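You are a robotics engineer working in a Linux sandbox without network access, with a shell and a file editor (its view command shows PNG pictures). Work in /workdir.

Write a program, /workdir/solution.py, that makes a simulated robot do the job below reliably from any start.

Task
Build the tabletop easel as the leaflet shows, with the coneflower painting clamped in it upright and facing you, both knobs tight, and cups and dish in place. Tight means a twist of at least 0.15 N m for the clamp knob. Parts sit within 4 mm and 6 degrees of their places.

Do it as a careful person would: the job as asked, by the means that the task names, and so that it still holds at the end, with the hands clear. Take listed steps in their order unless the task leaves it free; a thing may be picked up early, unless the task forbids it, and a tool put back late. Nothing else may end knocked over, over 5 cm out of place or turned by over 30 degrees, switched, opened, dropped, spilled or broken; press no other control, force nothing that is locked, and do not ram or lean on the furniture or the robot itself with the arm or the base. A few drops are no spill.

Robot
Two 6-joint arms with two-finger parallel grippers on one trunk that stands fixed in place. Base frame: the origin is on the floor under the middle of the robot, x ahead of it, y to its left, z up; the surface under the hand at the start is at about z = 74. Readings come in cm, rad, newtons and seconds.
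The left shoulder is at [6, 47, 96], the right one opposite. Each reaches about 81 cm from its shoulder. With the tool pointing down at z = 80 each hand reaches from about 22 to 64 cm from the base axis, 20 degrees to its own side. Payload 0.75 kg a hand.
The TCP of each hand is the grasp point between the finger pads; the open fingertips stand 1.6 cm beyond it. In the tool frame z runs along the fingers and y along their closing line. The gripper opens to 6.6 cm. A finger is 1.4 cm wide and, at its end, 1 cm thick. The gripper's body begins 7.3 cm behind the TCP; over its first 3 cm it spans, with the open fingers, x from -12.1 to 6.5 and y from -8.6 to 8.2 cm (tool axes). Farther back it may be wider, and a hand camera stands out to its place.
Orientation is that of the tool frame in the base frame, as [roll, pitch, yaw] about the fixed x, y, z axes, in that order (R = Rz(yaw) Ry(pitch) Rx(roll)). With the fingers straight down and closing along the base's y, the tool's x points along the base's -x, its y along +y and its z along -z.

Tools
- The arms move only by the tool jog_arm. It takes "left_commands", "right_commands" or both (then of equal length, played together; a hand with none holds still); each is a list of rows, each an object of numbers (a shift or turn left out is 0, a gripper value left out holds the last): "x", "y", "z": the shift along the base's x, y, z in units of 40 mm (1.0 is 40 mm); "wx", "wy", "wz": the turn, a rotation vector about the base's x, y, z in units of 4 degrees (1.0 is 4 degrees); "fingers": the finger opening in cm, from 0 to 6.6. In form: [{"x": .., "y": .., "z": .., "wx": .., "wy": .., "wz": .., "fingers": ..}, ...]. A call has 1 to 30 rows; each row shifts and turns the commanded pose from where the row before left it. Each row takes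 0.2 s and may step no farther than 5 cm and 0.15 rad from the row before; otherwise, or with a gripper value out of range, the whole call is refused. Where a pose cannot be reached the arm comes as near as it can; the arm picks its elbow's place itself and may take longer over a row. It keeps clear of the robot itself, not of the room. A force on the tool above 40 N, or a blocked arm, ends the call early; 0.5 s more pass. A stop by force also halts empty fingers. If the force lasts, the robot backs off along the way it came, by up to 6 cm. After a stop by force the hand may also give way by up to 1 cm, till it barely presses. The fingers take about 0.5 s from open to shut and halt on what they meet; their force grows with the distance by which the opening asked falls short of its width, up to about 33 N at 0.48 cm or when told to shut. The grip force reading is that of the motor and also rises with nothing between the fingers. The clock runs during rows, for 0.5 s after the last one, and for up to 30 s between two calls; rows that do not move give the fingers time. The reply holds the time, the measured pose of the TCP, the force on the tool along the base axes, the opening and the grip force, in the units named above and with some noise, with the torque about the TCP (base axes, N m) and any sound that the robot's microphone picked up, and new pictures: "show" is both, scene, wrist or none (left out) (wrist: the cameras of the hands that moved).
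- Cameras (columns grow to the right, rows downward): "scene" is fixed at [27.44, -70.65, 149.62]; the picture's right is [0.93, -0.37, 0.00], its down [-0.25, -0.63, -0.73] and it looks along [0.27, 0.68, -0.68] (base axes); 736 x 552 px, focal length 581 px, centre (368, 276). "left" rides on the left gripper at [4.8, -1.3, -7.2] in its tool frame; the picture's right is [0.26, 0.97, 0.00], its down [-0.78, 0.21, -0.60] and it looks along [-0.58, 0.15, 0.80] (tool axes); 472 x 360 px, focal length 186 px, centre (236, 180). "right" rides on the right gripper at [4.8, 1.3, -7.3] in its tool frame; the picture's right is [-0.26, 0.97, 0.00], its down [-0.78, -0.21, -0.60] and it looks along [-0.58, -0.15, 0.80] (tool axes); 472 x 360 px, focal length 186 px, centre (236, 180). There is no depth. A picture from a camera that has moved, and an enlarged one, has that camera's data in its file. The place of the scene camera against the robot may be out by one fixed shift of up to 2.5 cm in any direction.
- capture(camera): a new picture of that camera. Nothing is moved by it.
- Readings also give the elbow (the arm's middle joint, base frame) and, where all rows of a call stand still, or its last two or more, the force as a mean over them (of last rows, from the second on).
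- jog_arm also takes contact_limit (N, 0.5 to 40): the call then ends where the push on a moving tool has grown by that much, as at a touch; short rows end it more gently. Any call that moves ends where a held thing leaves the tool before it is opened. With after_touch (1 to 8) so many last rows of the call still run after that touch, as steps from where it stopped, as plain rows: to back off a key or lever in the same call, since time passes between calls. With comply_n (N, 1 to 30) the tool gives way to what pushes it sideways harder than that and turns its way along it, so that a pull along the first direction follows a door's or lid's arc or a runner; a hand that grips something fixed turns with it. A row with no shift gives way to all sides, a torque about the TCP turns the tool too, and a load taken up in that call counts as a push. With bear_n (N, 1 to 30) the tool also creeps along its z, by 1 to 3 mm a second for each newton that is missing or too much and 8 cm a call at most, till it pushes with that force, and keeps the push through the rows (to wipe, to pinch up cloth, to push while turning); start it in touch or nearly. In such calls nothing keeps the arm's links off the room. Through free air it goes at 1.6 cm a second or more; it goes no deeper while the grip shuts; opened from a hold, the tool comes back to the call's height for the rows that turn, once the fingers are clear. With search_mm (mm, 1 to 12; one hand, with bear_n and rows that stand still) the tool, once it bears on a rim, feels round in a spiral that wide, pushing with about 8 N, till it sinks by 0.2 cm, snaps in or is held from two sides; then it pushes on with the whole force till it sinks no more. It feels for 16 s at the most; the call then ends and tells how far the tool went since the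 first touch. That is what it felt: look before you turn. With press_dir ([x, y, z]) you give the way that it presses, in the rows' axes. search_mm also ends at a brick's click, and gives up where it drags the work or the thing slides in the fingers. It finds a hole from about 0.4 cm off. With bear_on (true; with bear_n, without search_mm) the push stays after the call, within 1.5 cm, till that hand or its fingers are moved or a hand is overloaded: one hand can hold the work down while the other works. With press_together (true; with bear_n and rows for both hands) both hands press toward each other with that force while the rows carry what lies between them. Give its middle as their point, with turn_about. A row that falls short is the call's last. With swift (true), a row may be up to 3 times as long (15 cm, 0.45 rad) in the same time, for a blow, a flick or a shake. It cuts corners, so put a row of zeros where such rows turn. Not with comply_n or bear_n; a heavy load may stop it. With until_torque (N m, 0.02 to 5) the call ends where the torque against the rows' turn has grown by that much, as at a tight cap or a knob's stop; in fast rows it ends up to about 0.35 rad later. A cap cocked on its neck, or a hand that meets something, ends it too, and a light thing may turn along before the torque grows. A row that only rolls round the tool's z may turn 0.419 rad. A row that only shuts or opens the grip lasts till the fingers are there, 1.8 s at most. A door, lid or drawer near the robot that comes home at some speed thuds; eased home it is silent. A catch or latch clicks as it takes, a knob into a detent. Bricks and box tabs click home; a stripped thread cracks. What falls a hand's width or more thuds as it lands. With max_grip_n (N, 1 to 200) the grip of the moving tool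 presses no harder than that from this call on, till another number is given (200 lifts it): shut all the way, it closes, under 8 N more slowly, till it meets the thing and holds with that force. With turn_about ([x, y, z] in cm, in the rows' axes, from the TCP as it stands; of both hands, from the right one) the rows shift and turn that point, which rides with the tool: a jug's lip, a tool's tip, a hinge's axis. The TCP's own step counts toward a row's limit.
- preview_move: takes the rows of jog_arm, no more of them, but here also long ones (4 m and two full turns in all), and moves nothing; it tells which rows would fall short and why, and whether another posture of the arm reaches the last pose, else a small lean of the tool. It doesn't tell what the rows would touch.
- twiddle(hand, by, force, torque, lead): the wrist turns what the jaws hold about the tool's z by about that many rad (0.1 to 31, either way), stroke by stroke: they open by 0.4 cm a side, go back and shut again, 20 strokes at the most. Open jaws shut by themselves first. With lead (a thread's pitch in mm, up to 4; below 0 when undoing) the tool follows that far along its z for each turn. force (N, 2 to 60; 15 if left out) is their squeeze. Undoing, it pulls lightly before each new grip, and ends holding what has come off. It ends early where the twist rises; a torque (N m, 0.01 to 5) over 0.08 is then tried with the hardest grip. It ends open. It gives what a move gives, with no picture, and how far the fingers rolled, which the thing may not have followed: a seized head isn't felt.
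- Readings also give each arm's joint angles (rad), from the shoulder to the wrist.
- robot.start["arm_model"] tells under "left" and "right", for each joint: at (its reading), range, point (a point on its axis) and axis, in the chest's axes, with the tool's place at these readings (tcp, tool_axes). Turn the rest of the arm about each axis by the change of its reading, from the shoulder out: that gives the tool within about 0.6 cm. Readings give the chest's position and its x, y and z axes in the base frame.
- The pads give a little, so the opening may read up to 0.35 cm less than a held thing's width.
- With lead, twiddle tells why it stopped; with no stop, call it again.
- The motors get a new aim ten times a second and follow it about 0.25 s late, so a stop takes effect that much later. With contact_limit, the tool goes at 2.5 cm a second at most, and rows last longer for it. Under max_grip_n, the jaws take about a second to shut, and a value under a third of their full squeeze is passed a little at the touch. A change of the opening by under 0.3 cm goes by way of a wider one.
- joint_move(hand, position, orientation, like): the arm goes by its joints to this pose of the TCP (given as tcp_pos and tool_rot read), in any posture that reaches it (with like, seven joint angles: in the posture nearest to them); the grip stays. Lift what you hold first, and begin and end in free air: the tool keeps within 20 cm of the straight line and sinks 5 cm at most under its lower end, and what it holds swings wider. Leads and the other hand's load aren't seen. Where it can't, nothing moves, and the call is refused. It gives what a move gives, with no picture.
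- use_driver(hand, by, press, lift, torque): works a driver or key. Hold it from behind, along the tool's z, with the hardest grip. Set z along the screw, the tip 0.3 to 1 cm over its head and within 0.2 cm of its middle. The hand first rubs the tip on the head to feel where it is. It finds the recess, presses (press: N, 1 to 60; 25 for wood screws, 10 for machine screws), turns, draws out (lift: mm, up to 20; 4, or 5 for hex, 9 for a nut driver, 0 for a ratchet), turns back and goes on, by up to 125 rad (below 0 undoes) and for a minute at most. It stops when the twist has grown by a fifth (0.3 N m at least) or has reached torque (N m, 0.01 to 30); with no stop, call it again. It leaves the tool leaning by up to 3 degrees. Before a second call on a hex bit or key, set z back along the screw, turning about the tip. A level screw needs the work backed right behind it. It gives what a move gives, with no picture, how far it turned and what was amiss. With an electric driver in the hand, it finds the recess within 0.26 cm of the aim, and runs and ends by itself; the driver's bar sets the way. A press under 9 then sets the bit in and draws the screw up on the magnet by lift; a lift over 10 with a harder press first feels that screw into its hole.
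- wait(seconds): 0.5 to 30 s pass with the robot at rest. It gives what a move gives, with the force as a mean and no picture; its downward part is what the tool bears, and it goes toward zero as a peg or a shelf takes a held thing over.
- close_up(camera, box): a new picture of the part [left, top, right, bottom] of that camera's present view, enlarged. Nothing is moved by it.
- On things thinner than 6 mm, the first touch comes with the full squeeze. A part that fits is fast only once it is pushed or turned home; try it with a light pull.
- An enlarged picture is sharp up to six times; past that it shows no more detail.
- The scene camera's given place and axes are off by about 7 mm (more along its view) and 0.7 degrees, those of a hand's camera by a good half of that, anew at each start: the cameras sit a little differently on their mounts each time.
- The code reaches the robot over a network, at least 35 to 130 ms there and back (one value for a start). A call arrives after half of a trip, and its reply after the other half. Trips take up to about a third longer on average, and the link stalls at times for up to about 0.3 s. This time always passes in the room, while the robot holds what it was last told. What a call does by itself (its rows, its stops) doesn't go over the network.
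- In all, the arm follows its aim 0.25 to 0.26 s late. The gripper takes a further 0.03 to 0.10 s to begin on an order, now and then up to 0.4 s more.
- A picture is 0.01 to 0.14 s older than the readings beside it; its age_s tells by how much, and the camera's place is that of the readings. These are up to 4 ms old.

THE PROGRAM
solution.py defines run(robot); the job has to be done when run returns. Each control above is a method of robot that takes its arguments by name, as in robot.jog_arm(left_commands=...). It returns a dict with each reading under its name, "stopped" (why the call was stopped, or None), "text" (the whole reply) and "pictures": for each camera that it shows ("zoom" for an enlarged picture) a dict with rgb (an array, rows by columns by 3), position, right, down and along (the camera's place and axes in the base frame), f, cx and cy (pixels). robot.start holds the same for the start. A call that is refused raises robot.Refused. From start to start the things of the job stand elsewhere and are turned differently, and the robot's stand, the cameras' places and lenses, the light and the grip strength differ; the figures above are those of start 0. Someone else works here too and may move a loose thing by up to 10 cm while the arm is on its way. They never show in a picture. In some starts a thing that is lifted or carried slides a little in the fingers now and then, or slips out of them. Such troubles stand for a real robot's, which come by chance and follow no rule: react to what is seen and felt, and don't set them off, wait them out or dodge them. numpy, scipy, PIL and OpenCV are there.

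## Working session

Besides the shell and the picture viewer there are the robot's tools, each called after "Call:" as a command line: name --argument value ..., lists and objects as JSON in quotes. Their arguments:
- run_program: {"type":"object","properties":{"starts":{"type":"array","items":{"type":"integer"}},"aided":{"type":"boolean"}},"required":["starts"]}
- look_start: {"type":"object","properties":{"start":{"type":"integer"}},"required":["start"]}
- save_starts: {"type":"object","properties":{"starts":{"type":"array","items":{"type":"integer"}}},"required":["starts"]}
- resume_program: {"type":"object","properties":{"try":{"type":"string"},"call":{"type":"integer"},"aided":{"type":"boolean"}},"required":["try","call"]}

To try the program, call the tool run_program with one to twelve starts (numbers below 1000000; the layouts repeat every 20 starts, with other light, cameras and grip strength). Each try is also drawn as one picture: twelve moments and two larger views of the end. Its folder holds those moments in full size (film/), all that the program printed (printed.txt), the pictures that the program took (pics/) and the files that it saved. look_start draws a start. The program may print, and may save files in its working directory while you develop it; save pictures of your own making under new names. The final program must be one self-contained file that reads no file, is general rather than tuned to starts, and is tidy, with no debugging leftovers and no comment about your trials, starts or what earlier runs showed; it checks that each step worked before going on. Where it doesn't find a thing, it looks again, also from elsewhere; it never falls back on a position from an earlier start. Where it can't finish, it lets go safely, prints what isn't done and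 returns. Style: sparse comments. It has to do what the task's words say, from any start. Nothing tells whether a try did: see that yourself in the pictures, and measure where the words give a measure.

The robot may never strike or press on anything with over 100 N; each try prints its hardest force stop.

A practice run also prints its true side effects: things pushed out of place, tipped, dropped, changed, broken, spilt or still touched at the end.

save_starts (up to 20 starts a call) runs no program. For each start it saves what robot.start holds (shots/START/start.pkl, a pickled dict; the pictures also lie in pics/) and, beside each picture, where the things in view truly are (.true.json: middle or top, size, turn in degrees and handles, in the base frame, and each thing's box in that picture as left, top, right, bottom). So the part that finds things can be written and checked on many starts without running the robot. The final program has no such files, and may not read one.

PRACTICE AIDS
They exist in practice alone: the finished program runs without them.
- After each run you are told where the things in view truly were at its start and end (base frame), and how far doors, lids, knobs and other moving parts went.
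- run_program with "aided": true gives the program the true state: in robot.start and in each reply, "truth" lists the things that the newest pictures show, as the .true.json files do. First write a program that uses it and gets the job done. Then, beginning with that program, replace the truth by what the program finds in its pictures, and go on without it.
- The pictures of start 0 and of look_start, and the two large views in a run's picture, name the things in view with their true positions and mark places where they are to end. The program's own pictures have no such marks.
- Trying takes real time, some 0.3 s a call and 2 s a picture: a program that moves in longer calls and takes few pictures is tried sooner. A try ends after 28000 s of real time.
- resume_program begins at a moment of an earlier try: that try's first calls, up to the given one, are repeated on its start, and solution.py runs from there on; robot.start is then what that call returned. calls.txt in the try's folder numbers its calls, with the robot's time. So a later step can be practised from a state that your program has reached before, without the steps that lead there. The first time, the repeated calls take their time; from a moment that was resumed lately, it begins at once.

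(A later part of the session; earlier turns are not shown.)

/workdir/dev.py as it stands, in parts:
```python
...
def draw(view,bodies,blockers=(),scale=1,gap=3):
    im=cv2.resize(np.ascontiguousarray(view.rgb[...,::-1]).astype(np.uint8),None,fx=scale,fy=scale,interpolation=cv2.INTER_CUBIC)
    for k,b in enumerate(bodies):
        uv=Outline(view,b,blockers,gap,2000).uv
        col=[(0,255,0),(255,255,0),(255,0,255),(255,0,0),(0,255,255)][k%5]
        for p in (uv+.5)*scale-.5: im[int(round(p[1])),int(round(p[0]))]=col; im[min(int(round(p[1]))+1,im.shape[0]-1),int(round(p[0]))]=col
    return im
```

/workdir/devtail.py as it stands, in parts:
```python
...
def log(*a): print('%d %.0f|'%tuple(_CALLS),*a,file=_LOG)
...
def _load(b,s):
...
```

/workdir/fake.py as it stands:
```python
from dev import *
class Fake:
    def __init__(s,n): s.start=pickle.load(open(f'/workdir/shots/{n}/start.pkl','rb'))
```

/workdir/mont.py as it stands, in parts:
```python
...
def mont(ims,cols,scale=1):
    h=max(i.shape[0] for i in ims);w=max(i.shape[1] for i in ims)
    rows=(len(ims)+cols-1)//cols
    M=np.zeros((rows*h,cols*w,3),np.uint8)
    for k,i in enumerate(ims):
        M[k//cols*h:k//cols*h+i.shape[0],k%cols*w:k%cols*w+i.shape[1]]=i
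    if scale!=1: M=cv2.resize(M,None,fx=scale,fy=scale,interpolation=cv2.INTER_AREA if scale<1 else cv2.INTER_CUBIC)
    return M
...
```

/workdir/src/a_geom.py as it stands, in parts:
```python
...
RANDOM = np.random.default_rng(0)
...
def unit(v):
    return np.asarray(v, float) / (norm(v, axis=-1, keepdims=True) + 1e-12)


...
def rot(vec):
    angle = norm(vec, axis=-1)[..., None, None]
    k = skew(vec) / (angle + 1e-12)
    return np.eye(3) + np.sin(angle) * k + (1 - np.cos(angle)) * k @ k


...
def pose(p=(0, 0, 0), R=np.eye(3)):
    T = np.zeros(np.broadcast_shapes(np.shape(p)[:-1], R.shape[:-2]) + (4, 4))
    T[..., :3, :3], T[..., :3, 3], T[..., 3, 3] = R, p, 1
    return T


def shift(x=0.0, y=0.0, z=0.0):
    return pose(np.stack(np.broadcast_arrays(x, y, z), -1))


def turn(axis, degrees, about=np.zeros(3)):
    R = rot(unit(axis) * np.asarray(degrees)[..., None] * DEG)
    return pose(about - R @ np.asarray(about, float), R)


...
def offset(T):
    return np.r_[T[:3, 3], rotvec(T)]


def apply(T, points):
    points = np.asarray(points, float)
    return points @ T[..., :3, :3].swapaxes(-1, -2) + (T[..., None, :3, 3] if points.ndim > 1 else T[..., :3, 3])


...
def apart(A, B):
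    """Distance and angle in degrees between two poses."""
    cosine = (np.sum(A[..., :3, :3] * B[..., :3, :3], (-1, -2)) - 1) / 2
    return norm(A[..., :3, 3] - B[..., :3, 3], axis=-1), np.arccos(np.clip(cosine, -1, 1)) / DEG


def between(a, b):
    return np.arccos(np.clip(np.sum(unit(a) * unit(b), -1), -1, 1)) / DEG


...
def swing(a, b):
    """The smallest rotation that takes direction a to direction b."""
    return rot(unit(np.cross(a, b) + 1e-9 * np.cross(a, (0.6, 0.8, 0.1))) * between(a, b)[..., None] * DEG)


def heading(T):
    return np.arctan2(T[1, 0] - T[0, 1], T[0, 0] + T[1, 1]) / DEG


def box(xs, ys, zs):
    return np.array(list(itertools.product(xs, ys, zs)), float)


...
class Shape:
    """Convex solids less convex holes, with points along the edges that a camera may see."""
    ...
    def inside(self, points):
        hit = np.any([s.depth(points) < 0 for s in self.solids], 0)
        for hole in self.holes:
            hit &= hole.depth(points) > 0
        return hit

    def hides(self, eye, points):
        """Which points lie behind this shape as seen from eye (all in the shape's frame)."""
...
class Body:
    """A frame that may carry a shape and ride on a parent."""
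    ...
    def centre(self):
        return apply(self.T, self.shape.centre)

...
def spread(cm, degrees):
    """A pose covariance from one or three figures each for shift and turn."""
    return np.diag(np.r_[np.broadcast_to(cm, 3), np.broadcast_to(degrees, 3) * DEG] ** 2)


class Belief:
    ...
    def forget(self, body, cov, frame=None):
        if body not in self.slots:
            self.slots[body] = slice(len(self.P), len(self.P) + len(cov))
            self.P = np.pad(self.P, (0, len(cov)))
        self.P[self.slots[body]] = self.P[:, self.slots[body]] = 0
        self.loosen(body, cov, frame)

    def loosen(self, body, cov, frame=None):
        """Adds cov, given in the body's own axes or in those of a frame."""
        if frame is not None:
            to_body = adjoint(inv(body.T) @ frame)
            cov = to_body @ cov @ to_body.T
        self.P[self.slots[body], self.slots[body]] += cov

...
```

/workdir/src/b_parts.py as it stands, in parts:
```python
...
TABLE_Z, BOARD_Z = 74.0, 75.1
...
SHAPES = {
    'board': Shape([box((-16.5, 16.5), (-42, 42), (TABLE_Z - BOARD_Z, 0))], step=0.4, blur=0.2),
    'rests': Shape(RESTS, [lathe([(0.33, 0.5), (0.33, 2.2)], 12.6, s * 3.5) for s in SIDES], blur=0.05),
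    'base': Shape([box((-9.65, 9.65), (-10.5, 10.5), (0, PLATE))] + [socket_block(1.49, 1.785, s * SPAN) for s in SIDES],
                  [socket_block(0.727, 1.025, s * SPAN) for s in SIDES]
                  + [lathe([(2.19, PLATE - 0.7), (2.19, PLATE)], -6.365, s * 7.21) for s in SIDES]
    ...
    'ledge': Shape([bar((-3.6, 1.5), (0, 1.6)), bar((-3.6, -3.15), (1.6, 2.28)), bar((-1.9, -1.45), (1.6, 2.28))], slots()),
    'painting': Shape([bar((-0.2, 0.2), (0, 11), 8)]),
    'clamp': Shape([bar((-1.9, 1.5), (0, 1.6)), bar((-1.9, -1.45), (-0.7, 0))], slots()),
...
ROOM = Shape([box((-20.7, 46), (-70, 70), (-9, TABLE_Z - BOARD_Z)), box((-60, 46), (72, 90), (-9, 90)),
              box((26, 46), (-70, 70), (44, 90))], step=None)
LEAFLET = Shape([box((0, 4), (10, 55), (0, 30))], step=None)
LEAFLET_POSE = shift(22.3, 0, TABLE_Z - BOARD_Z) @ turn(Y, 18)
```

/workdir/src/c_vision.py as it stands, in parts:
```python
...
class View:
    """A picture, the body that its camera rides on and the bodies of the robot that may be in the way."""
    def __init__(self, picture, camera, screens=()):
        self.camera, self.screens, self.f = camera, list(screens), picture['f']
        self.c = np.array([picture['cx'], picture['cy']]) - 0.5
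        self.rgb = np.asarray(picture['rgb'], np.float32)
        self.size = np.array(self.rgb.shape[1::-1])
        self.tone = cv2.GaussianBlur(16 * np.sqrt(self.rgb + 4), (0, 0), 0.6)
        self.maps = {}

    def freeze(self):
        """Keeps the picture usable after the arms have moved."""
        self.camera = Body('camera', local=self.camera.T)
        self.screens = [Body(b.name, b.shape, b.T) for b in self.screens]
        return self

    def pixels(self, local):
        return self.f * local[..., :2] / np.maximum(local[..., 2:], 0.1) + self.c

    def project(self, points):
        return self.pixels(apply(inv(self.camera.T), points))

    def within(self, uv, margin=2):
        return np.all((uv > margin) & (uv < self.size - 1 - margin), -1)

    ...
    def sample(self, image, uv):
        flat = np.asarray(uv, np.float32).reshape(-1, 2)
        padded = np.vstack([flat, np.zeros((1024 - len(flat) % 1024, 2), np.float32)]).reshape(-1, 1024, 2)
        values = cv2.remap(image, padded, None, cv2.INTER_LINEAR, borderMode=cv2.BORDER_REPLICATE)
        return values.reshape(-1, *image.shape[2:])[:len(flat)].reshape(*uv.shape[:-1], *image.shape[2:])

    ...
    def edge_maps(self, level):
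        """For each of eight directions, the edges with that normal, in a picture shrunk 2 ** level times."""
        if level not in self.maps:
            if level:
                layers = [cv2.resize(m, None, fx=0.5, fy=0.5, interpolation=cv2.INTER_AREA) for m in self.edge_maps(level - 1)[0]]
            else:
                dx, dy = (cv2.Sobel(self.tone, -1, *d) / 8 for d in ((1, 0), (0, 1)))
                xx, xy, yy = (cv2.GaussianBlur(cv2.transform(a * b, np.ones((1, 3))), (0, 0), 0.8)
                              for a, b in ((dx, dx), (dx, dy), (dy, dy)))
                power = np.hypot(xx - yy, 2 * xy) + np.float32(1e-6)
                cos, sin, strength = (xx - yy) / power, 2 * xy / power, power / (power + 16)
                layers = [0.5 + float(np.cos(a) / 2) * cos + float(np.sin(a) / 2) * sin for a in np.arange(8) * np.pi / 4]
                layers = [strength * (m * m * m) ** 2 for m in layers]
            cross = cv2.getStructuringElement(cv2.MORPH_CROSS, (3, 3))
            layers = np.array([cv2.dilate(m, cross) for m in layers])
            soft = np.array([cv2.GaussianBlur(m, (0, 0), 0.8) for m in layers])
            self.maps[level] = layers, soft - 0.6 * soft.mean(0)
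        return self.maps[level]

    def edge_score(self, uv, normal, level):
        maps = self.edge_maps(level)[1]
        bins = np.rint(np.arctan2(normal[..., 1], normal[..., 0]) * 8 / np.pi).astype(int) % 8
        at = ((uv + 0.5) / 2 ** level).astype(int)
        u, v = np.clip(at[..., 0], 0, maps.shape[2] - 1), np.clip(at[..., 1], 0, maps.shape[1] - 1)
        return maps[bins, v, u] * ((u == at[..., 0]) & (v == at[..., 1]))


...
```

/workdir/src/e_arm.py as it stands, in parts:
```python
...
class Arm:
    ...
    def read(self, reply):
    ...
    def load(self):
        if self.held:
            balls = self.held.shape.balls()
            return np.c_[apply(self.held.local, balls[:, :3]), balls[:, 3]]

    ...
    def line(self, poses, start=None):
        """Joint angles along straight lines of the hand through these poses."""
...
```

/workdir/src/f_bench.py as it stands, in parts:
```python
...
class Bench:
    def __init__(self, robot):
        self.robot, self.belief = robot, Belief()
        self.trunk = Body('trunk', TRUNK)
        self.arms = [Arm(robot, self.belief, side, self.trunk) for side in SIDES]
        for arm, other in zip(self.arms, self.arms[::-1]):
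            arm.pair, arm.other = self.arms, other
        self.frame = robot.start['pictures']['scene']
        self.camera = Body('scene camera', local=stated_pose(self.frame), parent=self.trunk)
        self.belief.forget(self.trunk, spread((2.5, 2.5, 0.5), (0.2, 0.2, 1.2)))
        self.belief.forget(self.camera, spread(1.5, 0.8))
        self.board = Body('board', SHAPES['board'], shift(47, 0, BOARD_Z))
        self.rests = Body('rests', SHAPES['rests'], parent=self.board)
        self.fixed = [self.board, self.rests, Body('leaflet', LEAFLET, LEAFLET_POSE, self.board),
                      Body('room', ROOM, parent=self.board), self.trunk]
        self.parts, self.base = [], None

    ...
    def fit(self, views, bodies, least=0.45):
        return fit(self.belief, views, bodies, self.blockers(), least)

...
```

View /workdir/v/a.png

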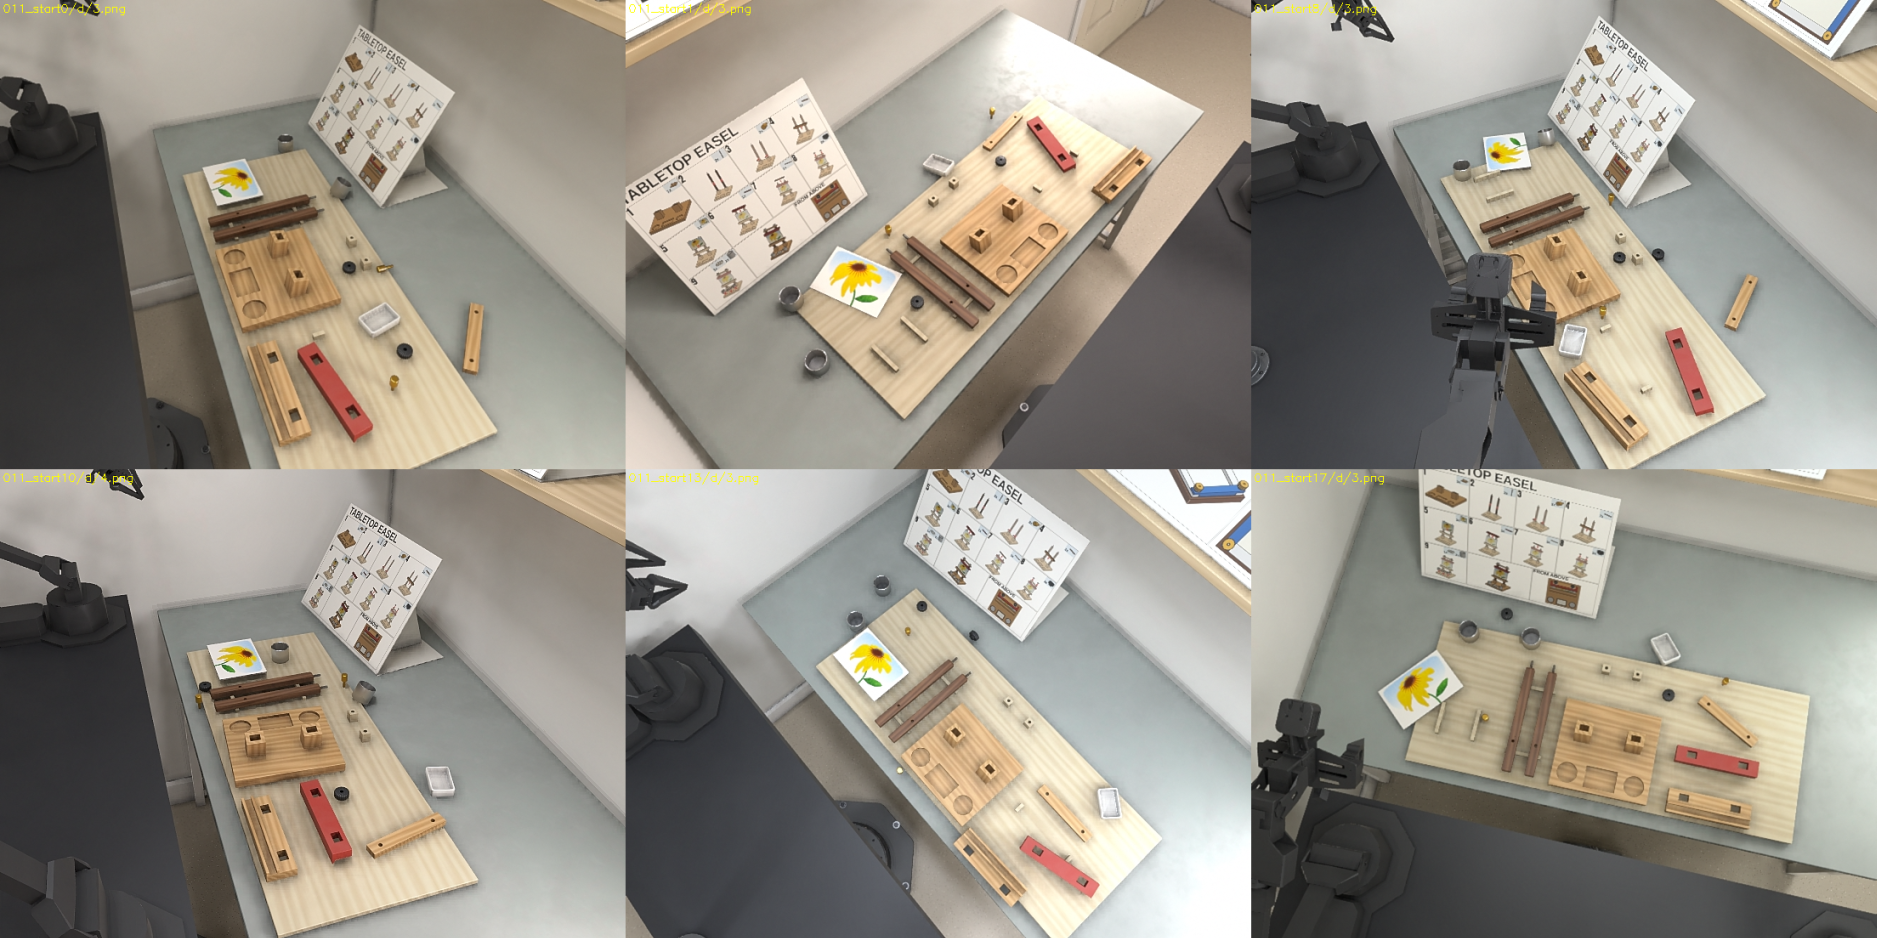

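```bash
cd /workdir; python - <<'E'
import re
p='src/b_parts.py'; s=open(p).read()
s=s.replace("""LEAFLET = Shape([box((0, 4), (10, 55), (0, 30))], step=None)
LEAFLET_POSE = shift(22.3, 0, TABLE_Z - BOARD_Z) @ turn(Y, 18)
""","")
s=s.replace("""    'base': Shape(""","""    'leaflet': Shape([box((0, 0.3), (-21, 21), (0, 27.9))], step=0.5, blur=0.2),
    'base': Shape(""")
open(p,'w').write(s)
p='src/c_vision.py'; s=open(p).read()
s=s.replace("""                layers = [strength * (m * m * m) ** 2 for m in layers]""","""                layers = [(255 * strength * (m * m * m) ** 2).astype(np.uint8) for m in layers]""")
s=s.replace("""            soft = np.array([cv2.GaussianBlur(m, (0, 0), 0.8) for m in layers])
            self.maps[level] = layers, soft - 0.6 * soft.mean(0)""","""            soft = np.array([cv2.GaussianBlur(m, (0, 0), 0.8) for m in layers], np.int16)
            self.maps[level] = layers, soft - (soft.sum(0) // 13).astype(np.int16)""")
s=s.replace("return maps[bins, v, u] * ((u == at[..., 0]) & (v == at[..., 1]))","return maps[bins, v, u] * ((u == at[..., 0]) & (v == at[..., 1])) / 255")
open(p,'w').write(s)
E
cat > src/d_find.py <<'E'


# ---------------------------------------------------------------- finding the parts

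# Logarithms of red to green, blue to green and brightness against the board's, then their spreads.
OAK = (0.17, -0.19, -0.25), (0.08, 0.13, 0.5)
WHITE = (-0.06, 0.18, 0.15), (0.06, 0.08, 0.35)
TINTS = {'base': OAK, 'ledge': OAK, 'rail': OAK, 'dish': WHITE, 'painting': WHITE, 'leaflet': WHITE,
         'upright': ((0.3, -0.02, -0.85), (0.13, 0.13, 0.45)), 'clamp': ((0.9, 0.1, -0.6), (0.3, 0.25, 0.6)),
         'peg': ((0.22, -1.2, -0.6), (0.18, 0.6, 0.7)), 'cup': ((-0.08, 0.18, -0.6), (0.07, 0.1, 0.6)),
         'knob': ((-0.09, 0.22, -1.6), (0.15, 0.2, 0.45)), 'petal': ((0.07, -1.6, -0.1), (0.12, 0.7, 0.5)),
         'leaf': ((-0.7, -0.7, -0.8), (0.4, 0.6, 0.6))}
PICTURE = {'petal': box((-0.2,), (-3, -1.5, 0, 1.5, 3), (5, 6)), 'leaf': box((-0.2,), (-2, -3), (2.2,)),
           'painting': box((-0.2,), (-7, 7), (1, 4, 7, 10))}
UPS = {'base': [Z], 'upright': [-X, -X, X, Y, -Y], 'painting': [-X], 'ledge': [Z, Z, Z, -Z, X, -X],
       'clamp': [Z, Z, Z, -Z, X, -X], 'rail': [Z, Z, X], 'dish': [Z, Z, Z, -Z], 'cup': [Z, Z, Z, X, -Z],
       'knob': [Z, -Z, X], 'peg': [Z, Z, -Z, X, X], 'leaflet': [turn(Y, -18)[:3, 2]]}
KIT = ['base', 'upright', 'upright', 'painting', 'clamp', 'ledge', 'rail', 'dish', 'cup', 'cup', 'knob', 'knob', 'peg', 'peg']
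ROUND = ('cup', 'knob', 'peg')
SIGHTS = unit(RANDOM.normal(size=(150, 3)))


def tints(view):
    r, g, b = np.log(cv2.GaussianBlur(view.rgb, (0, 0), 0.7) + 6).transpose(2, 0, 1)
    return np.dstack([r - g, b - g, (r + g) / 2])


def silhouette(view, bodies):
    mask = np.zeros(view.size[::-1], np.uint8)
    for body in bodies:
        for solid in body.shape.solids:
            local = apply(inv(view.camera.T) @ body.T, solid.corners)
            if local[:, 2].max() > 1:
                uv = view.pixels(np.maximum(local, (-np.inf, -np.inf, 1))).round().astype(np.int32)
                cv2.fillConvexPoly(mask, cv2.convexHull(uv), 1)
    return mask


class Pattern:
    """A few of a shape's edge points with the directions from which each shows, and points of known colour."""

    def __init__(self, name):
        self.name, self.shape = name, SHAPES[name]
        shape = self.shape
        index = np.r_[RANDOM.permutation(np.flatnonzero(~shape.soft))[:110], RANDOM.permutation(np.flatnonzero(shape.soft))[:90]]
        self.P, self.along, self.n1, self.n2, self.soft = (a[index] for a in (shape.P, shape.along, shape.n1, shape.n2, shape.soft))
        self.shows = np.array([~shape.hides(shape.centre + 90 * way, self.P) for way in SIGHTS])
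        inner = RANDOM.uniform(shape.corners.min(0), shape.corners.max(0), (900, 3))
        self.patches = PICTURE if name == 'painting' else {name: inner[shape.inside(inner)][:50]}
        self.feet = np.vstack([shape.corners, self.P])

    def visible(self, eyes):
        a, b = (np.sum(self.P * n, 1) - eyes @ n.T for n in (self.n1, self.n2))
        return np.where(self.soft, a * b < 0, self.shows[np.argmax((eyes - self.shape.centre) @ SIGHTS.T, 1)])


PATTERNS = {name: Pattern(name) for name in UPS}


class Search:
    """Looks for parts that lie on the table or the board, in views whose cameras have been placed."""

    def __init__(self, views, board, ground, known):
        self.views, self.board, self.known = views, board.T, list(known)
        self.clear = [1 - cv2.dilate(silhouette(v, v.screens), np.ones((9, 9))) for v in views]
        self.tints, self.heights = [tints(v) for v in views], np.full((600, 400), TABLE_Z, np.float32)
        wood = [t[silhouette(v, [board]) * clear > silhouette(v, known)] for v, t, clear in zip(views, self.tints, self.clear)]
        for view, tint in zip(views, self.tints):
            same = np.vstack([w[::7] for v, w in zip(views, wood) if v.source == view.source])
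            tint -= np.median(same, 0) if len(same) > 50 else (0.08, -0.2, 5.2)
        tops = [apply(body.T, solid.corners) for body in ground for solid in body.shape.solids]
        for top in sorted(tops, key=lambda corners: corners[:, 2].max()):
            cv2.fillConvexPoly(self.heights, cv2.convexHull(self.cells(top).astype(np.int32)), float(top[:, 2].max()))

    def cells(self, points):
        return np.clip((points[..., :2] - self.board[:2, 3]) * 4 + (200.5, 300.5), 0, (399, 599)).astype(int)

    def height(self, points):
        cells = self.cells(points)
        return self.heights[cells[..., 1], cells[..., 0]]

    def rest(self, pattern, places, R):
        """Poses with these turns and their centres over these places, lowered till they touch."""
        T = pose(np.c_[places[:, :2], np.zeros(len(R))] - R @ pattern.shape.centre, R)
        feet = apply(T, pattern.feet)
        T[:, 2, 3] += (self.height(feet) - feet[..., 2]).max(1)
        return T

    def score(self, pattern, T, likeness, blur):
        sums, centres = np.zeros((4, len(T))), apply(T, pattern.shape.centre)
        for k, view in enumerate(self.views):
            eye = view.camera.T[:3, 3]
            scale = view.f / np.median(norm(centres - eye, axis=1))
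            some = np.flatnonzero(view.within(view.project(centres), -0.7 * scale * pattern.shape.radius))
            if len(some):
                local = (inv(view.camera.T) @ T[some]).astype(np.float32)
                uv, ahead = (view.pixels(apply(local, P)) for P in (pattern.P, pattern.P + 0.2 * pattern.along))
                seen = pattern.visible(inv(local)[:, :3, 3]) * view.sample(self.clear[k], uv) * view.within(uv)
                edges = view.edge_score(uv, (ahead - uv)[..., ::-1] * (1, -1), int(np.clip(np.log2(blur * scale / 1.5), 0, 3)))
                sums[:2, some] += (edges * seen).sum(1), seen.sum(1)
                for tint, points in pattern.patches.items():
                    uv = view.pixels(apply(local, points))
                    seen = view.sample(self.clear[k], uv) * view.within(uv)
                    sums[2:, some] += (view.sample(likeness[tint][k], uv) * seen).mean(1), seen.mean(1)
        return np.maximum(sums[0], 0) / (sums[1] + 15) * sums[2] / (sums[3] + 0.2)

    def candidates(self, name, near=None, radius=0.0):
        """The likeliest poses of a part, with their scores."""
        pattern, shape = PATTERNS[name], SHAPES[name]
        taken = [cv2.dilate(silhouette(v, self.known), np.ones((3, 3))) for v in self.views]
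        likeness = {key: [np.exp(-0.25 * cv2.transform(np.square((t - np.float32(TINTS[key][0])) / np.float32(TINTS[key][1])),
                                                       np.ones((1, 3)))) * (1 - mask) for t, mask in zip(self.tints, taken)]
                    for key in pattern.patches}
        grid = apply(self.board, box(np.arange(-21, 33, 0.4), np.arange(-60, 62, 0.4), (0,)))
        grid = grid if near is None else grid[norm((grid - near)[:, :2], axis=1) < radius]
        grid[:, 2] = self.height(grid) + abs(shape.centre - shape.corners.min(0)) @ np.abs(UPS[name][0])
        weight = np.full(len(grid), 1e-9)
        for view, like, clear in zip(self.views, next(iter(likeness.values())), self.clear):
            uv = view.project(grid)
            busy = cv2.blur(view.edge_maps(2)[0].max(0), (5, 5)) / np.float32(255)
            weight = np.maximum(weight, view.sample(like * clear, uv) ** 2 * view.sample(busy, uv / 4) ** 2 * view.within(uv))
        places = grid[RANDOM.choice(len(grid), 3000, p=weight / weight.sum())]
        ups = np.array(UPS[name])[RANDOM.integers(len(UPS[name]), size=3000)]
        yaws = RANDOM.uniform(-1, 1, 3000) * (15 if name == 'leaflet' else 180)
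        T = self.rest(pattern, places, turn(Z, yaws)[:, :3, :3] @ swing(ups, Z))
        tips = name not in ('base', 'leaflet')
        for blur in (1.3, 1.0, 0.7, 0.45, 0.3, 0.18, 0.1):
            blur *= min(shape.radius / 4, 1)
            T, scores = self.distinct(name, T, self.score(pattern, T, likeness, blur), 24)
            parents = np.repeat(T, 45, 0)
            turns = RANDOM.normal(size=(len(parents), 3)) * 0.8 * blur / shape.radius
            turns[:, :2] *= tips * RANDOM.choice((0, 1, 2.5), (len(parents), 1))
            places = apply(parents, shape.centre) + RANDOM.normal(size=turns.shape) * blur * 0.7
            T = np.concatenate([T, self.rest(pattern, places, rot(turns) @ parents[:, :3, :3])])
        return self.distinct(name, T, self.score(pattern, T, likeness, 0.1), 4)

    def distinct(self, name, T, scores, most):
        shape = SHAPES[name]
        centres, best = apply(T, shape.centre), []
        lying = np.max(T[:, 2, :3] @ np.array(UPS[name]).T, 1)
        scores = scores * (0.5 + 0.5 * lying) * (lying > 0.75)
        left = scores.copy()
        for _ in range(most):
            best.append(np.argmax(left))
            angle = between(T[:, :3, 2], T[best[-1], :3, 2]) if name in ROUND else apart(T, T[best[-1]])[1]
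            left[(angle < 25) & (norm(centres - centres[best[-1]], axis=1) < 0.8 + 0.2 * shape.radius)] = -1
        return T[best], scores[best]
E
sed -i 's/def __init__(self, picture, camera, screens=()):\n/XX/' src/c_vision.py
python - <<'E'
p='/workdir/src/c_vision.py'; s=open(p).read()
s=s.replace("        self.camera, self.screens, self.f = camera, list(screens), picture['f']\n","        self.camera, self.source, self.screens, self.f = camera, camera, list(screens), picture['f']\n")
open(p,'w').write(s)
p='/workdir/src/f_bench.py'; s=open(p).read()
s=s.replace("""        self.fixed = [self.board, self.rests, Body('leaflet', LEAFLET, LEAFLET_POSE, self.board),
                      Body('room', ROOM, parent=self.board), self.trunk]""","""        self.leaflet = Body('leaflet', SHAPES['leaflet'], shift(19, 35, TABLE_Z - BOARD_Z) @ turn(Y, 18), self.board)
        self.fixed = [self.board, self.rests, self.leaflet, Body('room', ROOM, parent=self.board), self.trunk]""")
open(p,'w').write(s)
E
cat > off.py <<'E'
from fake import *
OFFLINE=True
exec(open('/workdir/devtail.py').read())
def loadview(run,n,b=None,after=True):
    d=pickle.load(open(f'{run}/d/{n}.pkl','rb'))
    if b is None: b=Bench(Fake(int(run.split('start')[-1])%20))
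    st=d['state']
    if after and os.path.exists(f'{run}/d/{n}.after'):
        a=pickle.load(open(f'{run}/d/{n}.after','rb'))
        if len(a['slots'])==len(st['slots']): a['P']=st['P']; st=a
    _load(b,st)
    p=dict(d['meta'],rgb=cv2.imread(f'{run}/d/{n}.png')[...,::-1].copy())
    arm={'left':b.arms[0],'right':b.arms[1]}.get(d['cam'])
    v=View(p,arm.camera if arm else b.camera,arm.fingers+arm.other.bodies if arm else b.arms[0].bodies+b.arms[1].bodies+[b.trunk])
    v.cam=d['cam']; v.truth=d['truth']
    return b,v
def calls(run): return sorted(int(f.split('/')[-1][:-4]) for f in glob.glob(run+'/d/*.pkl'))
TN={'easel base':'base','easel upright':'upright','easel ledge':'ledge','stop peg':'peg','water cup':'cup','coneflower painting':'painting','top clamp':'clamp','head rail':'rail','porcelain dish':'dish','clamp knob':'knob','tabletop easel leaflet':'leaflet'}
E
cat > t10.py <<'E'
from off import *
for run in sys.argv[1:]:
    b=None; vs=[]; tr={}
    for n in calls(run):
        d=pickle.load(open(f'{run}/d/{n}.pkl','rb'))
        for t in d['truth'] or []: tr[(t['name'],tuple(t['centre']))]=t
    for n in calls(run)[:5]:
        b,v=loadview(run,n,b); vs.append(v.freeze())
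    tb=[t for t in tr.values() if t['name']=='easel board'][0]; W=b.board.T@inv(shift(*tb['centre'][:2],BOARD_Z)@turn(Z,tb['yaw']+90))
    t0=time.time(); S=Search(vs[1:],b.board,[b.board,b.rests],[]); print(run)
    found=[]
    for name in KIT+['leaflet']:
        T,sc=(Search(vs[:1],b.board,[b.board],found) if name=='leaflet' else S).candidates(name)
        p=Body(name,SHAPES[name],T[0]); found.append(p); S.known.append(p)
        c=[(norm((apply(W,t['centre'])-p.centre)[:2]),t) for t in tr.values() if TN.get(t['name'])==name]
        e,t=min(c,key=lambda x:x[0]) if c else (-1,{})
        print('  %-9s'%name,sc.round(2),'err %.2f'%e,'dz %.2f'%(p.centre[2]-t['centre'][2]),'up',T[0][2,:3].round(2),'tilt',t.get('tilt'),'yaw %.0f %.0f'%(heading(T[0]),t['yaw']+90),'%.1fs'%(time.time()-t0))
    cv2.imwrite('v/det_%s.png'%run.split('start')[-1],mont([draw(v,found,found) for v in vs[1:]],2))
E
python t10.py runs/011_start14 runs/011_start0
```

```text
runs/011_start14
  base      [0.46 0.22 0.19 0.19] err 0.19 dz -0.14 up [-0. -0.  1.] tilt 0 yaw 0 0 3.6s
  upright   [0.4  0.39 0.39 0.33] err 0.14 dz -0.04 up [-1.    0.06 -0.  ] tilt 90 yaw 3 0 6.3s
  upright   [0.39 0.38 0.29 0.27] err 0.11 dz 0.02 up [-1.    0.01 -0.01] tilt 90 yaw 1 0 8.7s
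  painting  [0.4  0.32 0.3  0.29] err 0.20 dz 0.09 up [-1.    0.08 -0.01] tilt 7 yaw -167 185 10.2s
  clamp     [0.47 0.42 0.41 0.4 ] err 0.15 dz -0.28 up [-0.04  0.03  1.  ] tilt 0 yaw -0 0 11.9s
  ledge     [0.46 0.46 0.44 0.44] err 1.89 dz 4.81 up [0.91 0.39 0.15] tilt 0 yaw 129 155 13.3s
  rail      [0.45 0.44 0.41 0.39] err 0.20 dz 0.43 up [0.11 0.04 0.99] tilt 0 yaw 176 177 14.7s
  dish      [0.46 0.45 0.43 0.4 ] err 0.28 dz 0.04 up [0.04 0.   1.  ] tilt 0 yaw -34 147 16.8s
  cup       [0.52 0.48 0.48 0.43] err 37.35 dz -0.38 up [0.94 0.05 0.34] tilt 0 yaw 178 169 19.0s
  cup       [0.36 0.35 0.32 0.3 ] err 4.27 dz -0.00 up [ 0.95 -0.16 -0.26] tilt 25 yaw 38 167 21.2s
  knob      [0.36 0.35 0.31 0.31] err 0.23 dz 0.19 up [ 1.   -0.01 -0.07] tilt 90 yaw -8 -3 23.9s
  knob      [0.25 0.23 0.2  0.17] err 28.49 dz 1.09 up [ 0.75 -0.02  0.66] tilt 90 yaw -144 -3 26.2s
  peg       [0.32 0.32 0.25 0.24] err 0.09 dz 0.05 up [0.01 0.01 1.  ] tilt 0 yaw 8 160 27.9s
  peg       [0.33 0.26 0.22 0.2 ] err 0.07 dz 0.05 up [0. 0. 1.] tilt 0 yaw -157 -85 29.6s
  leaflet   [0.29 0.26 0.2  0.17] err 3.26 dz 0.01 up [-0.31 -0.    0.95] tilt 0 yaw 0 0 30.5s
runs/011_start0
  base      [0.47 0.22 0.21 0.2 ] err 0.24 dz -0.14 up [-0. -0.  1.] tilt 0 yaw 0 0 2.9s
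  upright   [0.35 0.34 0.31 0.28] err 0.19 dz -0.08 up [ 0.99 -0.1  -0.  ] tilt 90 yaw -174 0 5.9s
  upright   [0.35 0.32 0.28 0.27] err 0.36 dz 0.28 up [ 1.    0.03 -0.04] tilt 90 yaw -179 0 8.8s
  painting  [0.43 0.29 0.26 0.22] err 1.14 dz -1.05 up [-1.   -0.    0.06] tilt 0 yaw -1 0 9.9s
  clamp     [0.41 0.35 0.35 0.33] err 0.12 dz -0.32 up [ 0. -0.  1.] tilt 2 yaw 9 9 11.1s
  ledge     [0.48 0.47 0.46 0.44] err 2.74 dz 4.08 up [ 0.94 -0.29 -0.19] tilt 0 yaw 19 0 12.5s
  rail      [0.46 0.45 0.43 0.4 ] err 0.82 dz 0.60 up [-0.02  0.08  1.  ] tilt 0 yaw 140 141 13.9s
  dish      [0.47 0.46 0.4  0.4 ] err 0.19 dz 0.21 up [-0.03  0.06  1.  ] tilt 0 yaw 105 102 16.3s
  cup       [0.52 0.51 0.46 0.46] err 36.34 dz 0.58 up [1.   0.05 0.07] tilt 30 yaw 176 131 18.3s
  cup       [0.46 0.46 0.42 0.41] err 51.25 dz 0.49 up [ 0.99 -0.1   0.11] tilt 30 yaw -174 131 20.2s
  knob      [0.38 0.38 0.31 0.31] err 0.25 dz 0.14 up [-0.15  0.14  0.98] tilt 0 yaw 115 77 23.0s
  knob      [0.31 0.27 0.26 0.24] err 0.16 dz 0.06 up [-0.07  0.05  1.  ] tilt 0 yaw 169 129 25.1s
  peg       [0.35 0.33 0.3  0.24] err 0.09 dz 0.09 up [ 0.99 -0.11 -0.06] tilt 90 yaw 2 -3 27.1s
  peg       [0.26 0.24 0.23 0.21] err 0.17 dz 0.06 up [-0.02 -0.14  0.99] tilt 0 yaw -24 143 28.8s
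  leaflet   [0.26 0.24 0.16 0.16] err 3.60 dz 0.01 up [-0.31 -0.    0.95] tilt 0 yaw 2 3 29.8s
```

```bash
cd /workdir; cat > t11.py <<'E'
from off import *
import collections
acc=collections.defaultdict(list)
for run in sorted(glob.glob('runs/011_*')):
    b=None; vs=[]; tr={}
    for n in calls(run):
        d=pickle.load(open(f'{run}/d/{n}.pkl','rb'))
        for t in d['truth'] or []: tr[(t['name'],tuple(t['centre']))]=t
    for n in calls(run)[1:5]:
        b,v=loadview(run,n,b); vs.append(v.freeze())
    tb=[t for t in tr.values() if t['name']=='easel board'][0]; W=b.board.T@inv(shift(*tb['centre'][:2],BOARD_Z)@turn(Z,tb['yaw']+90))
    S=Search(vs,b.board,[b.board,b.rests],[b.base])
    for t in tr.values():
        k=TN.get(t['name'])
        if k in (None,'leaflet'): continue
        r={'base':5,'painting':3,'cup':1.2,'dish':1.2,'knob':.6,'peg':.25}.get(k,.4)
        P=apply(W,t['centre'])+RANDOM.uniform(-r,r,(300,3))*(1,1,.2)+(0,0,{'base':-1.4,'peg':.8*(t['tilt']<30)}.get(k,0))
        for v,ti,cl in zip(vs,S.tints,S.clear):
            uv=v.project(P); ok=v.within(uv)&(v.sample(cl,uv)>0)
            if ok.mean()>.9: acc[k].append(v.sample(ti,uv[ok]))
for k,a in acc.items():
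    m=np.array([np.median(x,0) for x in a]); A=np.vstack(a)
    print('%-9s'%k,'med',np.median(A,0).round(2),'10%',np.percentile(A,10,0).round(2),'90%',np.percentile(A,90,0).round(2),'| medians min',m.min(0).round(2),'max',m.max(0).round(2))
# painting rectified
run='runs/011_start14'; b,v=loadview(run,8); S=Search([v],b.board,[b.board,b.rests],[]); T,sc=S.candidates('painting'); p=Body('painting',SHAPES['painting'],T[0]); b.belief.forget(p,spread(.4,3)); b.fit([v],[p])
yy,zz=np.meshgrid(np.arange(8,-8,-.025),np.arange(11,0,-.025)); uv=v.project(apply(p.T,np.c_[np.full(yy.size,-.2),yy.ravel(),zz.ravel()])).reshape(*yy.shape,2)
im=v.sample(v.rgb,uv)[...,::-1].astype(np.uint8).copy()
for y in range(-8,9,2): cv2.line(im,(int((8-y)*40),0),(int((8-y)*40),440),(0,0,0)); cv2.putText(im,str(y),(int((8-y)*40)+2,12),0,.4,(0,0,255))
for z in range(0,11,2): cv2.line(im,(0,int((11-z)*40)),(640,int((11-z)*40)),(0,0,0)); cv2.putText(im,str(z),(2,int((11-z)*40)-2),0,.4,(0,0,255))
cv2.imwrite('v/a.png',im)
ti=v.sample(S.tints[0],uv)
for y,z in ((0,5),(3,6),(-3,2),(3,2),(7,1),(7,7),(6,9),(0,8)): print(y,z,ti[int((11-z)*40),int((8-y)*40)].round(2))
E
python t11.py
```

```text
base      med [ 0.14 -0.18 -0.1 ] 10% [ 0.12 -0.23 -0.35] 90% [ 0.18 -0.13  0.01] | medians min [ 0.13 -0.2  -0.13] max [ 0.15 -0.13 -0.07]
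upright   med [ 0.21 -0.08 -0.54] 10% [ 0.15 -0.12 -0.86] 90% [ 0.24 -0.   -0.45] | medians min [ 0.15 -0.13 -1.07] max [ 0.25  0.   -0.44]
peg       med [ 0.19 -0.95 -0.32] 10% [ 0.02 -1.11 -0.56] 90% [ 0.25 -0.19  0.18] | medians min [-0.05 -1.13 -0.65] max [ 0.26 -0.1   0.21]
cup       med [-0.05  0.1  -0.38] 10% [-0.09  0.   -0.95] 90% [ 0.    0.18 -0.23] | medians min [-0.09  0.01 -1.04] max [ 0.01  0.18 -0.24]
ledge     med [ 0.12 -0.14 -0.08] 10% [ 0.11 -0.17 -0.37] 90% [ 0.14 -0.12  0.08] | medians min [ 0.11 -0.17 -0.31] max [ 0.15 -0.13  0.04]
painting  med [ 0.06 -2.29  0.11] 10% [-0.07 -3.28 -0.22] 90% [0.31 0.13 0.21] | medians min [ 0.05 -2.5   0.06] max [ 0.07 -2.01  0.17]
clamp     med [ 0.62  0.09 -0.31] 10% [ 0.55  0.08 -0.34] 90% [ 0.7   0.11 -0.28] | medians min [ 0.54  0.08 -0.35] max [ 0.71  0.11 -0.27]
rail      med [ 0.12 -0.16  0.07] 10% [ 0.11 -0.2  -0.  ] 90% [ 0.14 -0.08  0.14] | medians min [ 0.11 -0.2  -0.05] max [ 0.14 -0.08  0.13]
dish      med [-0.06  0.14  0.13] 10% [-0.07  0.13  0.05] 90% [-0.06  0.15  0.19] | medians min [-0.07  0.13  0.04] max [-0.06  0.15  0.19]
knob      med [-0.09  0.18 -1.02] 10% [-0.1   0.15 -1.68] 90% [-0.07  0.19 -0.77] | medians min [-0.09  0.16 -1.35] max [-0.07  0.19 -0.72]
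0 5 [ 0.06 -3.16  0.13]
3 6 [ 0.06 -3.12  0.15]
-3 2 [-0.77 -0.78 -0.69]
3 2 [-0.06  0.14  0.26]
7 1 [-0.06  0.15  0.27]
7 7 [-0.14  0.22  0.15]
6 9 [-0.2   0.28  0.08]
0 8 [ 0.56 -1.06 -0.42]
```

View /workdir/v/a.png

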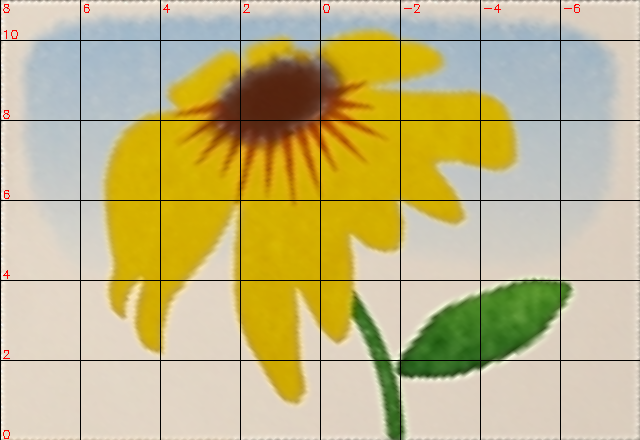

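```bash
cd /workdir; python - <<'E'
p='/workdir/src/d_find.py'; s=open(p).read()
a=s.index('OAK ='); b=s.index('UPS =')
s=s[:a]+'''OAK = (0.13, -0.16, -0.1), (0.05, 0.08, 0.4)
WHITE = (-0.06, 0.15, 0.15), (0.05, 0.07, 0.3)
TINTS = {'base': OAK, 'ledge': OAK, 'rail': OAK, 'dish': WHITE, 'painting': WHITE, 'leaflet': WHITE,
         'upright': ((0.21, -0.06, -0.7), (0.08, 0.1, 0.35)), 'clamp': ((0.62, 0.09, -0.35), (0.2, 0.15, 0.5)),
         'peg': ((0.17, -0.85, -0.3), (0.14, 0.35, 0.6)), 'cup': ((-0.06, 0.13, -0.55), (0.05, 0.1, 0.5)),
         'knob': ((-0.09, 0.18, -1.25), (0.08, 0.12, 0.4)), 'petal': ((0.06, -2.4, 0.1), (0.12, 1.0, 0.5)),
         'leaf': ((-0.7, -0.75, -0.65), (0.35, 0.5, 0.5))}
PICTURE = {'petal': box((-0.2,), (-1, 0.5, 2, 3.5), (5.5, 6.5)), 'leaf': box((-0.2,), (-3.4, -4.6), (2.9,)),
           'painting': box((-0.2,), (-7, -4, 3, 7), (0.7,))}
'''+s[b:]
s=s.replace("""        self.feet = np.vstack([shape.corners, self.P])
""","""        skin = np.where(np.eye(3, dtype=bool)[np.argmin(np.ptp(shape.corners, axis=0))], shape.corners.min(0), inner)[:200]
        skin = np.vstack([skin, skin + (0.4, 0, 0)]) if name == 'painting' else skin[:0]
        self.feet = np.vstack([shape.corners, RANDOM.permutation(shape.P)[:160], skin]).astype(np.float32)
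""")
a=s.index('    def rest('); b=s.index('    def candidates(')
s=s[:a]+'''    def rest(self, pattern, places, R):
        """Poses with these turns and their centres over these places, lowered till they touch; and how far from
        lying steady each is."""
        arms = (pattern.feet - np.float32(pattern.shape.centre)) @ np.float32(R).swapaxes(1, 2)
        gaps = arms[..., 2] - self.height(arms + np.float32(places[:, None]))
        lowest = gaps.min(1)
        wobble = np.max([(gaps + 9 * (arms @ way < -0.1)).min(1) for way in AROUND], 0) - lowest
        return pose(np.c_[places[:, :2], -lowest] - R @ pattern.shape.centre, R), wobble

    def score(self, pattern, T, likeness, blur):
        edges, colour, centres = np.zeros((2, len(T), 4)), np.zeros((2, len(T))), apply(T, pattern.shape.centre)
        for k, view in enumerate(self.views):
            scale = view.f / np.median(norm(centres - view.camera.T[:3, 3], axis=1))
            some = np.flatnonzero(view.within(view.project(centres), -0.5 * scale * pattern.shape.radius))
            if len(some):
                local = inv(view.camera.T) @ T[some]
                owner, point = np.nonzero(pattern.visible(inv(local)[:, :3, 3]))
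                uv, ahead = (view.pixels(apply(local, P)[owner, point]) for P in (pattern.P, pattern.P + 0.2 * pattern.along))
                seen = view.sample(self.clear[k], uv) * view.within(uv)
                normal = (ahead - uv)[:, ::-1] * (1, -1)
                match = view.edge_score(uv, normal, int(np.clip(np.log2(blur * scale / 1.5), 0, 3)))
                group = 4 * owner + np.rint(np.arctan2(*normal.T) * 4 / np.pi).astype(int) % 4
                edges[:, some] += [np.bincount(group, w, 4 * len(some)).reshape(-1, 4) for w in (match * seen, seen)]
                for tint, points in pattern.patches.items():
                    uv = view.pixels(apply(local, points))
                    seen = view.sample(self.clear[k], uv) * view.within(uv)
                    colour[:, some] += (view.sample(likeness[tint][k], uv) * seen).mean(1), seen.mean(1)
        weight = edges[1] ** 0.3
        outline = np.sum(weight * np.sqrt(np.maximum(edges[0], 0) / (edges[1] + 2)), 1) / (weight.sum(1) + 0.3)
        return outline ** 2 * colour[0] / (colour[1] + 0.2)

'''+s[b:]
a=s.index("        T = self.rest(pattern, places, turn")
s=s[:a]+'''        best, scores, R = np.zeros((0, 4, 4)), np.zeros(0), turn(Z, yaws)[:, :3, :3] @ swing(ups, Z)
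        for blur in np.array([1.3, 1.0, 0.7, 0.45, 0.3, 0.18, 0.1, 0.1]) * min(shape.radius / 4, 1):
            T, wobble = self.rest(pattern, places, R)
            usual = np.max(T[:, 2, :3] @ np.array(UPS[name]).T * (1 - 0.02 * np.arange(len(UPS[name]))), 1)
            scores = self.score(pattern, T, likeness, blur) * usual * (usual > 0.7) / (1 + (wobble / (0.4 + blur)) ** 2)
            best = distinct(name, T, scores, 20)
            parents = np.repeat(T[best], 40, 0)
            kicks = RANDOM.normal(size=(len(parents), 6)) * (np.arange(len(parents)) % 40 > 0)[:, None] * 0.7 * blur
            kicks[:, 3:5] *= (name not in ('base', 'leaflet')) * RANDOM.choice((0, 1, 2.5), (len(parents), 1))
            places, R = apply(parents, shape.centre) + kicks[:, :3], rot(kicks[:, 3:] / shape.radius) @ parents[:, :3, :3]
        return T[best[:4]], scores[best[:4]]


def distinct(name, T, scores, most):
    """The best scoring poses that are not like a better one."""
    centres, left, best = apply(T, SHAPES[name].centre), scores.copy(), []
    for _ in range(most):
        best.append(np.argmax(left))
        angle = between(T[:, :3, 2], T[best[-1], :3, 2]) if name in ROUND else apart(T, T[best[-1]])[1]
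        left[(angle < 25) & (norm(centres - centres[best[-1]], axis=1) < 0.8 + 0.2 * SHAPES[name].radius)] = -1
    return best
'''
s=s.replace("SIGHTS = unit","AROUND = np.float32(turn(Z, np.arange(0, 360, 60))[:, :3, 0])\nSIGHTS = unit")
open(p,'w').write(s)
E
python t10.py runs/011_start14 & python t10.py runs/011_start0 > v/o.txt; wait; cat v/o.txt
```

```text
runs/011_start14
  base      [0.36 0.18 0.16 0.13] err 0.12 dz -0.14 up [-0. -0.  1.] tilt 0 yaw -0 0 3.4s
  upright   [0.43 0.32 0.31 0.23] err 0.05 dz 0.12 up [-0.99  0.1  -0.01] tilt 90 yaw 5 0 5.1s
  upright   [0.47 0.38 0.23 0.21] err 0.08 dz 0.01 up [-1.    0.01  0.  ] tilt 90 yaw 1 0 6.2s
  painting  [0.48 0.25 0.21 0.16] err 0.08 dz 0.03 up [-1.    0.09  0.01] tilt 7 yaw -170 185 8.0s
  clamp     [0.35 0.33 0.3  0.29] err 0.66 dz -0.38 up [ 0.04 -0.   -1.  ] tilt 0 yaw 3 0 8.9s
  ledge     [0.45 0.4  0.39 0.37] err 0.17 dz 0.11 up [-0.01 -0.01  1.  ] tilt 0 yaw 155 155 9.7s
  rail      [0.4  0.37 0.31 0.24] err 0.15 dz 0.08 up [-0.01  0.01  1.  ] tilt 0 yaw -4 177 10.5s
  dish      [0.37 0.37 0.32 0.23] err 0.14 dz 0.17 up [-0.08 -0.02  1.  ] tilt 0 yaw -32 147 11.4s
  cup       [0.38 0.35 0.26 0.24] err 0.06 dz 0.06 up [-0.01 -0.03  1.  ] tilt 0 yaw -120 169 12.2s
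  cup       [0.22 0.21 0.21 0.2 ] err 27.83 dz -1.10 up [-0. -0.  1.] tilt 0 yaw -122 169 13.2s
  knob      [0.38 0.32 0.31 0.31] err 0.05 dz 0.03 up [ 0.03 -0.03  1.  ] tilt 0 yaw -165 -67 14.2s
  knob      [0.32 0.31 0.3  0.3 ] err 0.43 dz 0.25 up [ 0.97  0.13 -0.21] tilt 90 yaw -38 -3 15.2s
  peg       [0.36 0.36 0.24 0.19] err 0.04 dz 0.05 up [-0. -0.  1.] tilt 0 yaw -154 -85 15.9s
  peg       [0.33 0.2  0.18 0.17] err 0.11 dz 0.05 up [-0.02  0.01  1.  ] tilt 0 yaw 7 160 16.8s
  leaflet   [0.28 0.22 0.16 0.16] err 3.25 dz 0.01 up [-0.31 -0.    0.95] tilt 0 yaw -14 0 17.6s
runs/011_start0
  base      [0.42 0.18 0.17 0.16] err 0.26 dz -0.14 up [-0. -0.  1.] tilt 0 yaw 0 0 3.1s
  upright   [0.37 0.34 0.33 0.27] err 0.07 dz 0.00 up [-1.   -0.01 -0.  ] tilt 90 yaw -0 0 5.0s
  upright   [0.34 0.33 0.24 0.21] err 0.11 dz -0.03 up [-1.   -0.07 -0.  ] tilt 90 yaw -4 0 6.8s
  painting  [0.59 0.26 0.21 0.18] err 0.14 dz 0.02 up [-1.   -0.   -0.01] tilt 0 yaw -1 0 8.9s
  clamp     [0.43 0.3  0.28 0.24] err 0.06 dz -0.01 up [ 0.05 -0.03  1.  ] tilt 2 yaw 9 9 10.2s
  ledge     [0.47 0.35 0.34 0.33] err 0.06 dz 0.04 up [-0. -0.  1.] tilt 0 yaw -0 0 11.5s
  rail      [0.42 0.41 0.35 0.28] err 0.18 dz 0.00 up [-0. -0.  1.] tilt 0 yaw 141 141 12.8s
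  dish      [0.43 0.42 0.39 0.27] err 0.11 dz -0.01 up [-0.    0.01  1.  ] tilt 0 yaw 95 102 14.3s
  cup       [0.38 0.34 0.32 0.31] err 0.11 dz 0.00 up [-0. -0.  1.] tilt 0 yaw 3 181 15.8s
  cup       [0.33 0.24 0.2  0.16] err 0.24 dz -0.02 up [-0.37  0.29  0.88] tilt 30 yaw 39 131 17.2s
  knob      [0.49 0.43 0.34 0.33] err 0.02 dz 0.04 up [-0.05  0.03  1.  ] tilt 0 yaw -64 77 18.9s
  knob      [0.41 0.32 0.3  0.28] err 0.08 dz 0.03 up [-0.03 -0.03  1.  ] tilt 0 yaw 116 129 20.4s
  peg       [0.38 0.26 0.21 0.18] err 0.07 dz 0.05 up [0.   0.02 1.  ] tilt 0 yaw -158 143 21.7s
  peg       [0.2  0.18 0.16 0.15] err 0.20 dz -0.06 up [0.99 0.03 0.16] tilt 90 yaw 2 -3 23.1s
  leaflet   [0.21 0.15 0.15 0.13] err 7.01 dz 0.01 up [-0.31 -0.    0.95] tilt 0 yaw -12 3 24.1s
```

```bash
cd /workdir; cat > t12.py <<'E'
from off import *
ims=[]
for run in sorted(glob.glob('runs/011_*')):
    tr={}
    for n in calls(run):
        d=pickle.load(open(f'{run}/d/{n}.pkl','rb'))
        for t in d['truth'] or []: tr[t['name']]=t
    b,v=loadview(run,calls(run)[0])
    tb=tr['easel board']; W=b.board.T@inv(shift(*tb['centre'][:2],BOARD_Z)@turn(Z,tb['yaw']+90)); t=tr['tabletop easel leaflet']
    F=W@shift(*t['centre'][:2],74)@turn(Z,t['yaw']+90)@shift(-9.65)
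    b.leaflet.local=inv(b.board.T)@F@turn(Y,18)
    b.belief.forget(b.leaflet,spread(0,0)); b.belief.loosen(b.leaflet,spread((1,1,.5),(.3,3,1)),F)
    im0=draw(v,[b.leaflet])
    r=b.fit([v],[b.leaflet],.2); print(offset(inv(F)@b.leaflet.T)*[1,1,1,57.3,57.3,57.3])
    ims.append(draw(v,[b.leaflet]))
cv2.imwrite('v/a.png',mont(ims[:6],3,.85))
E
python t12.py
```

```text
[ 0.27  0.06 -0.12  0.1  28.15  0.49]
[ 0.08  0.04  0.06  0.04 25.31 -0.16]
[ 0.29  0.11 -0.14  0.16 28.65  0.47]
[ 0.09 -0.09  0.02  0.05 25.37  0.29]
[ 0.35  0.01 -0.13  0.12 27.18  0.55]
[ 0.05 -0.06  0.07  0.08 26.1  -0.01]
[ 0.34  0.07 -0.14  0.1  28.13  0.48]
```

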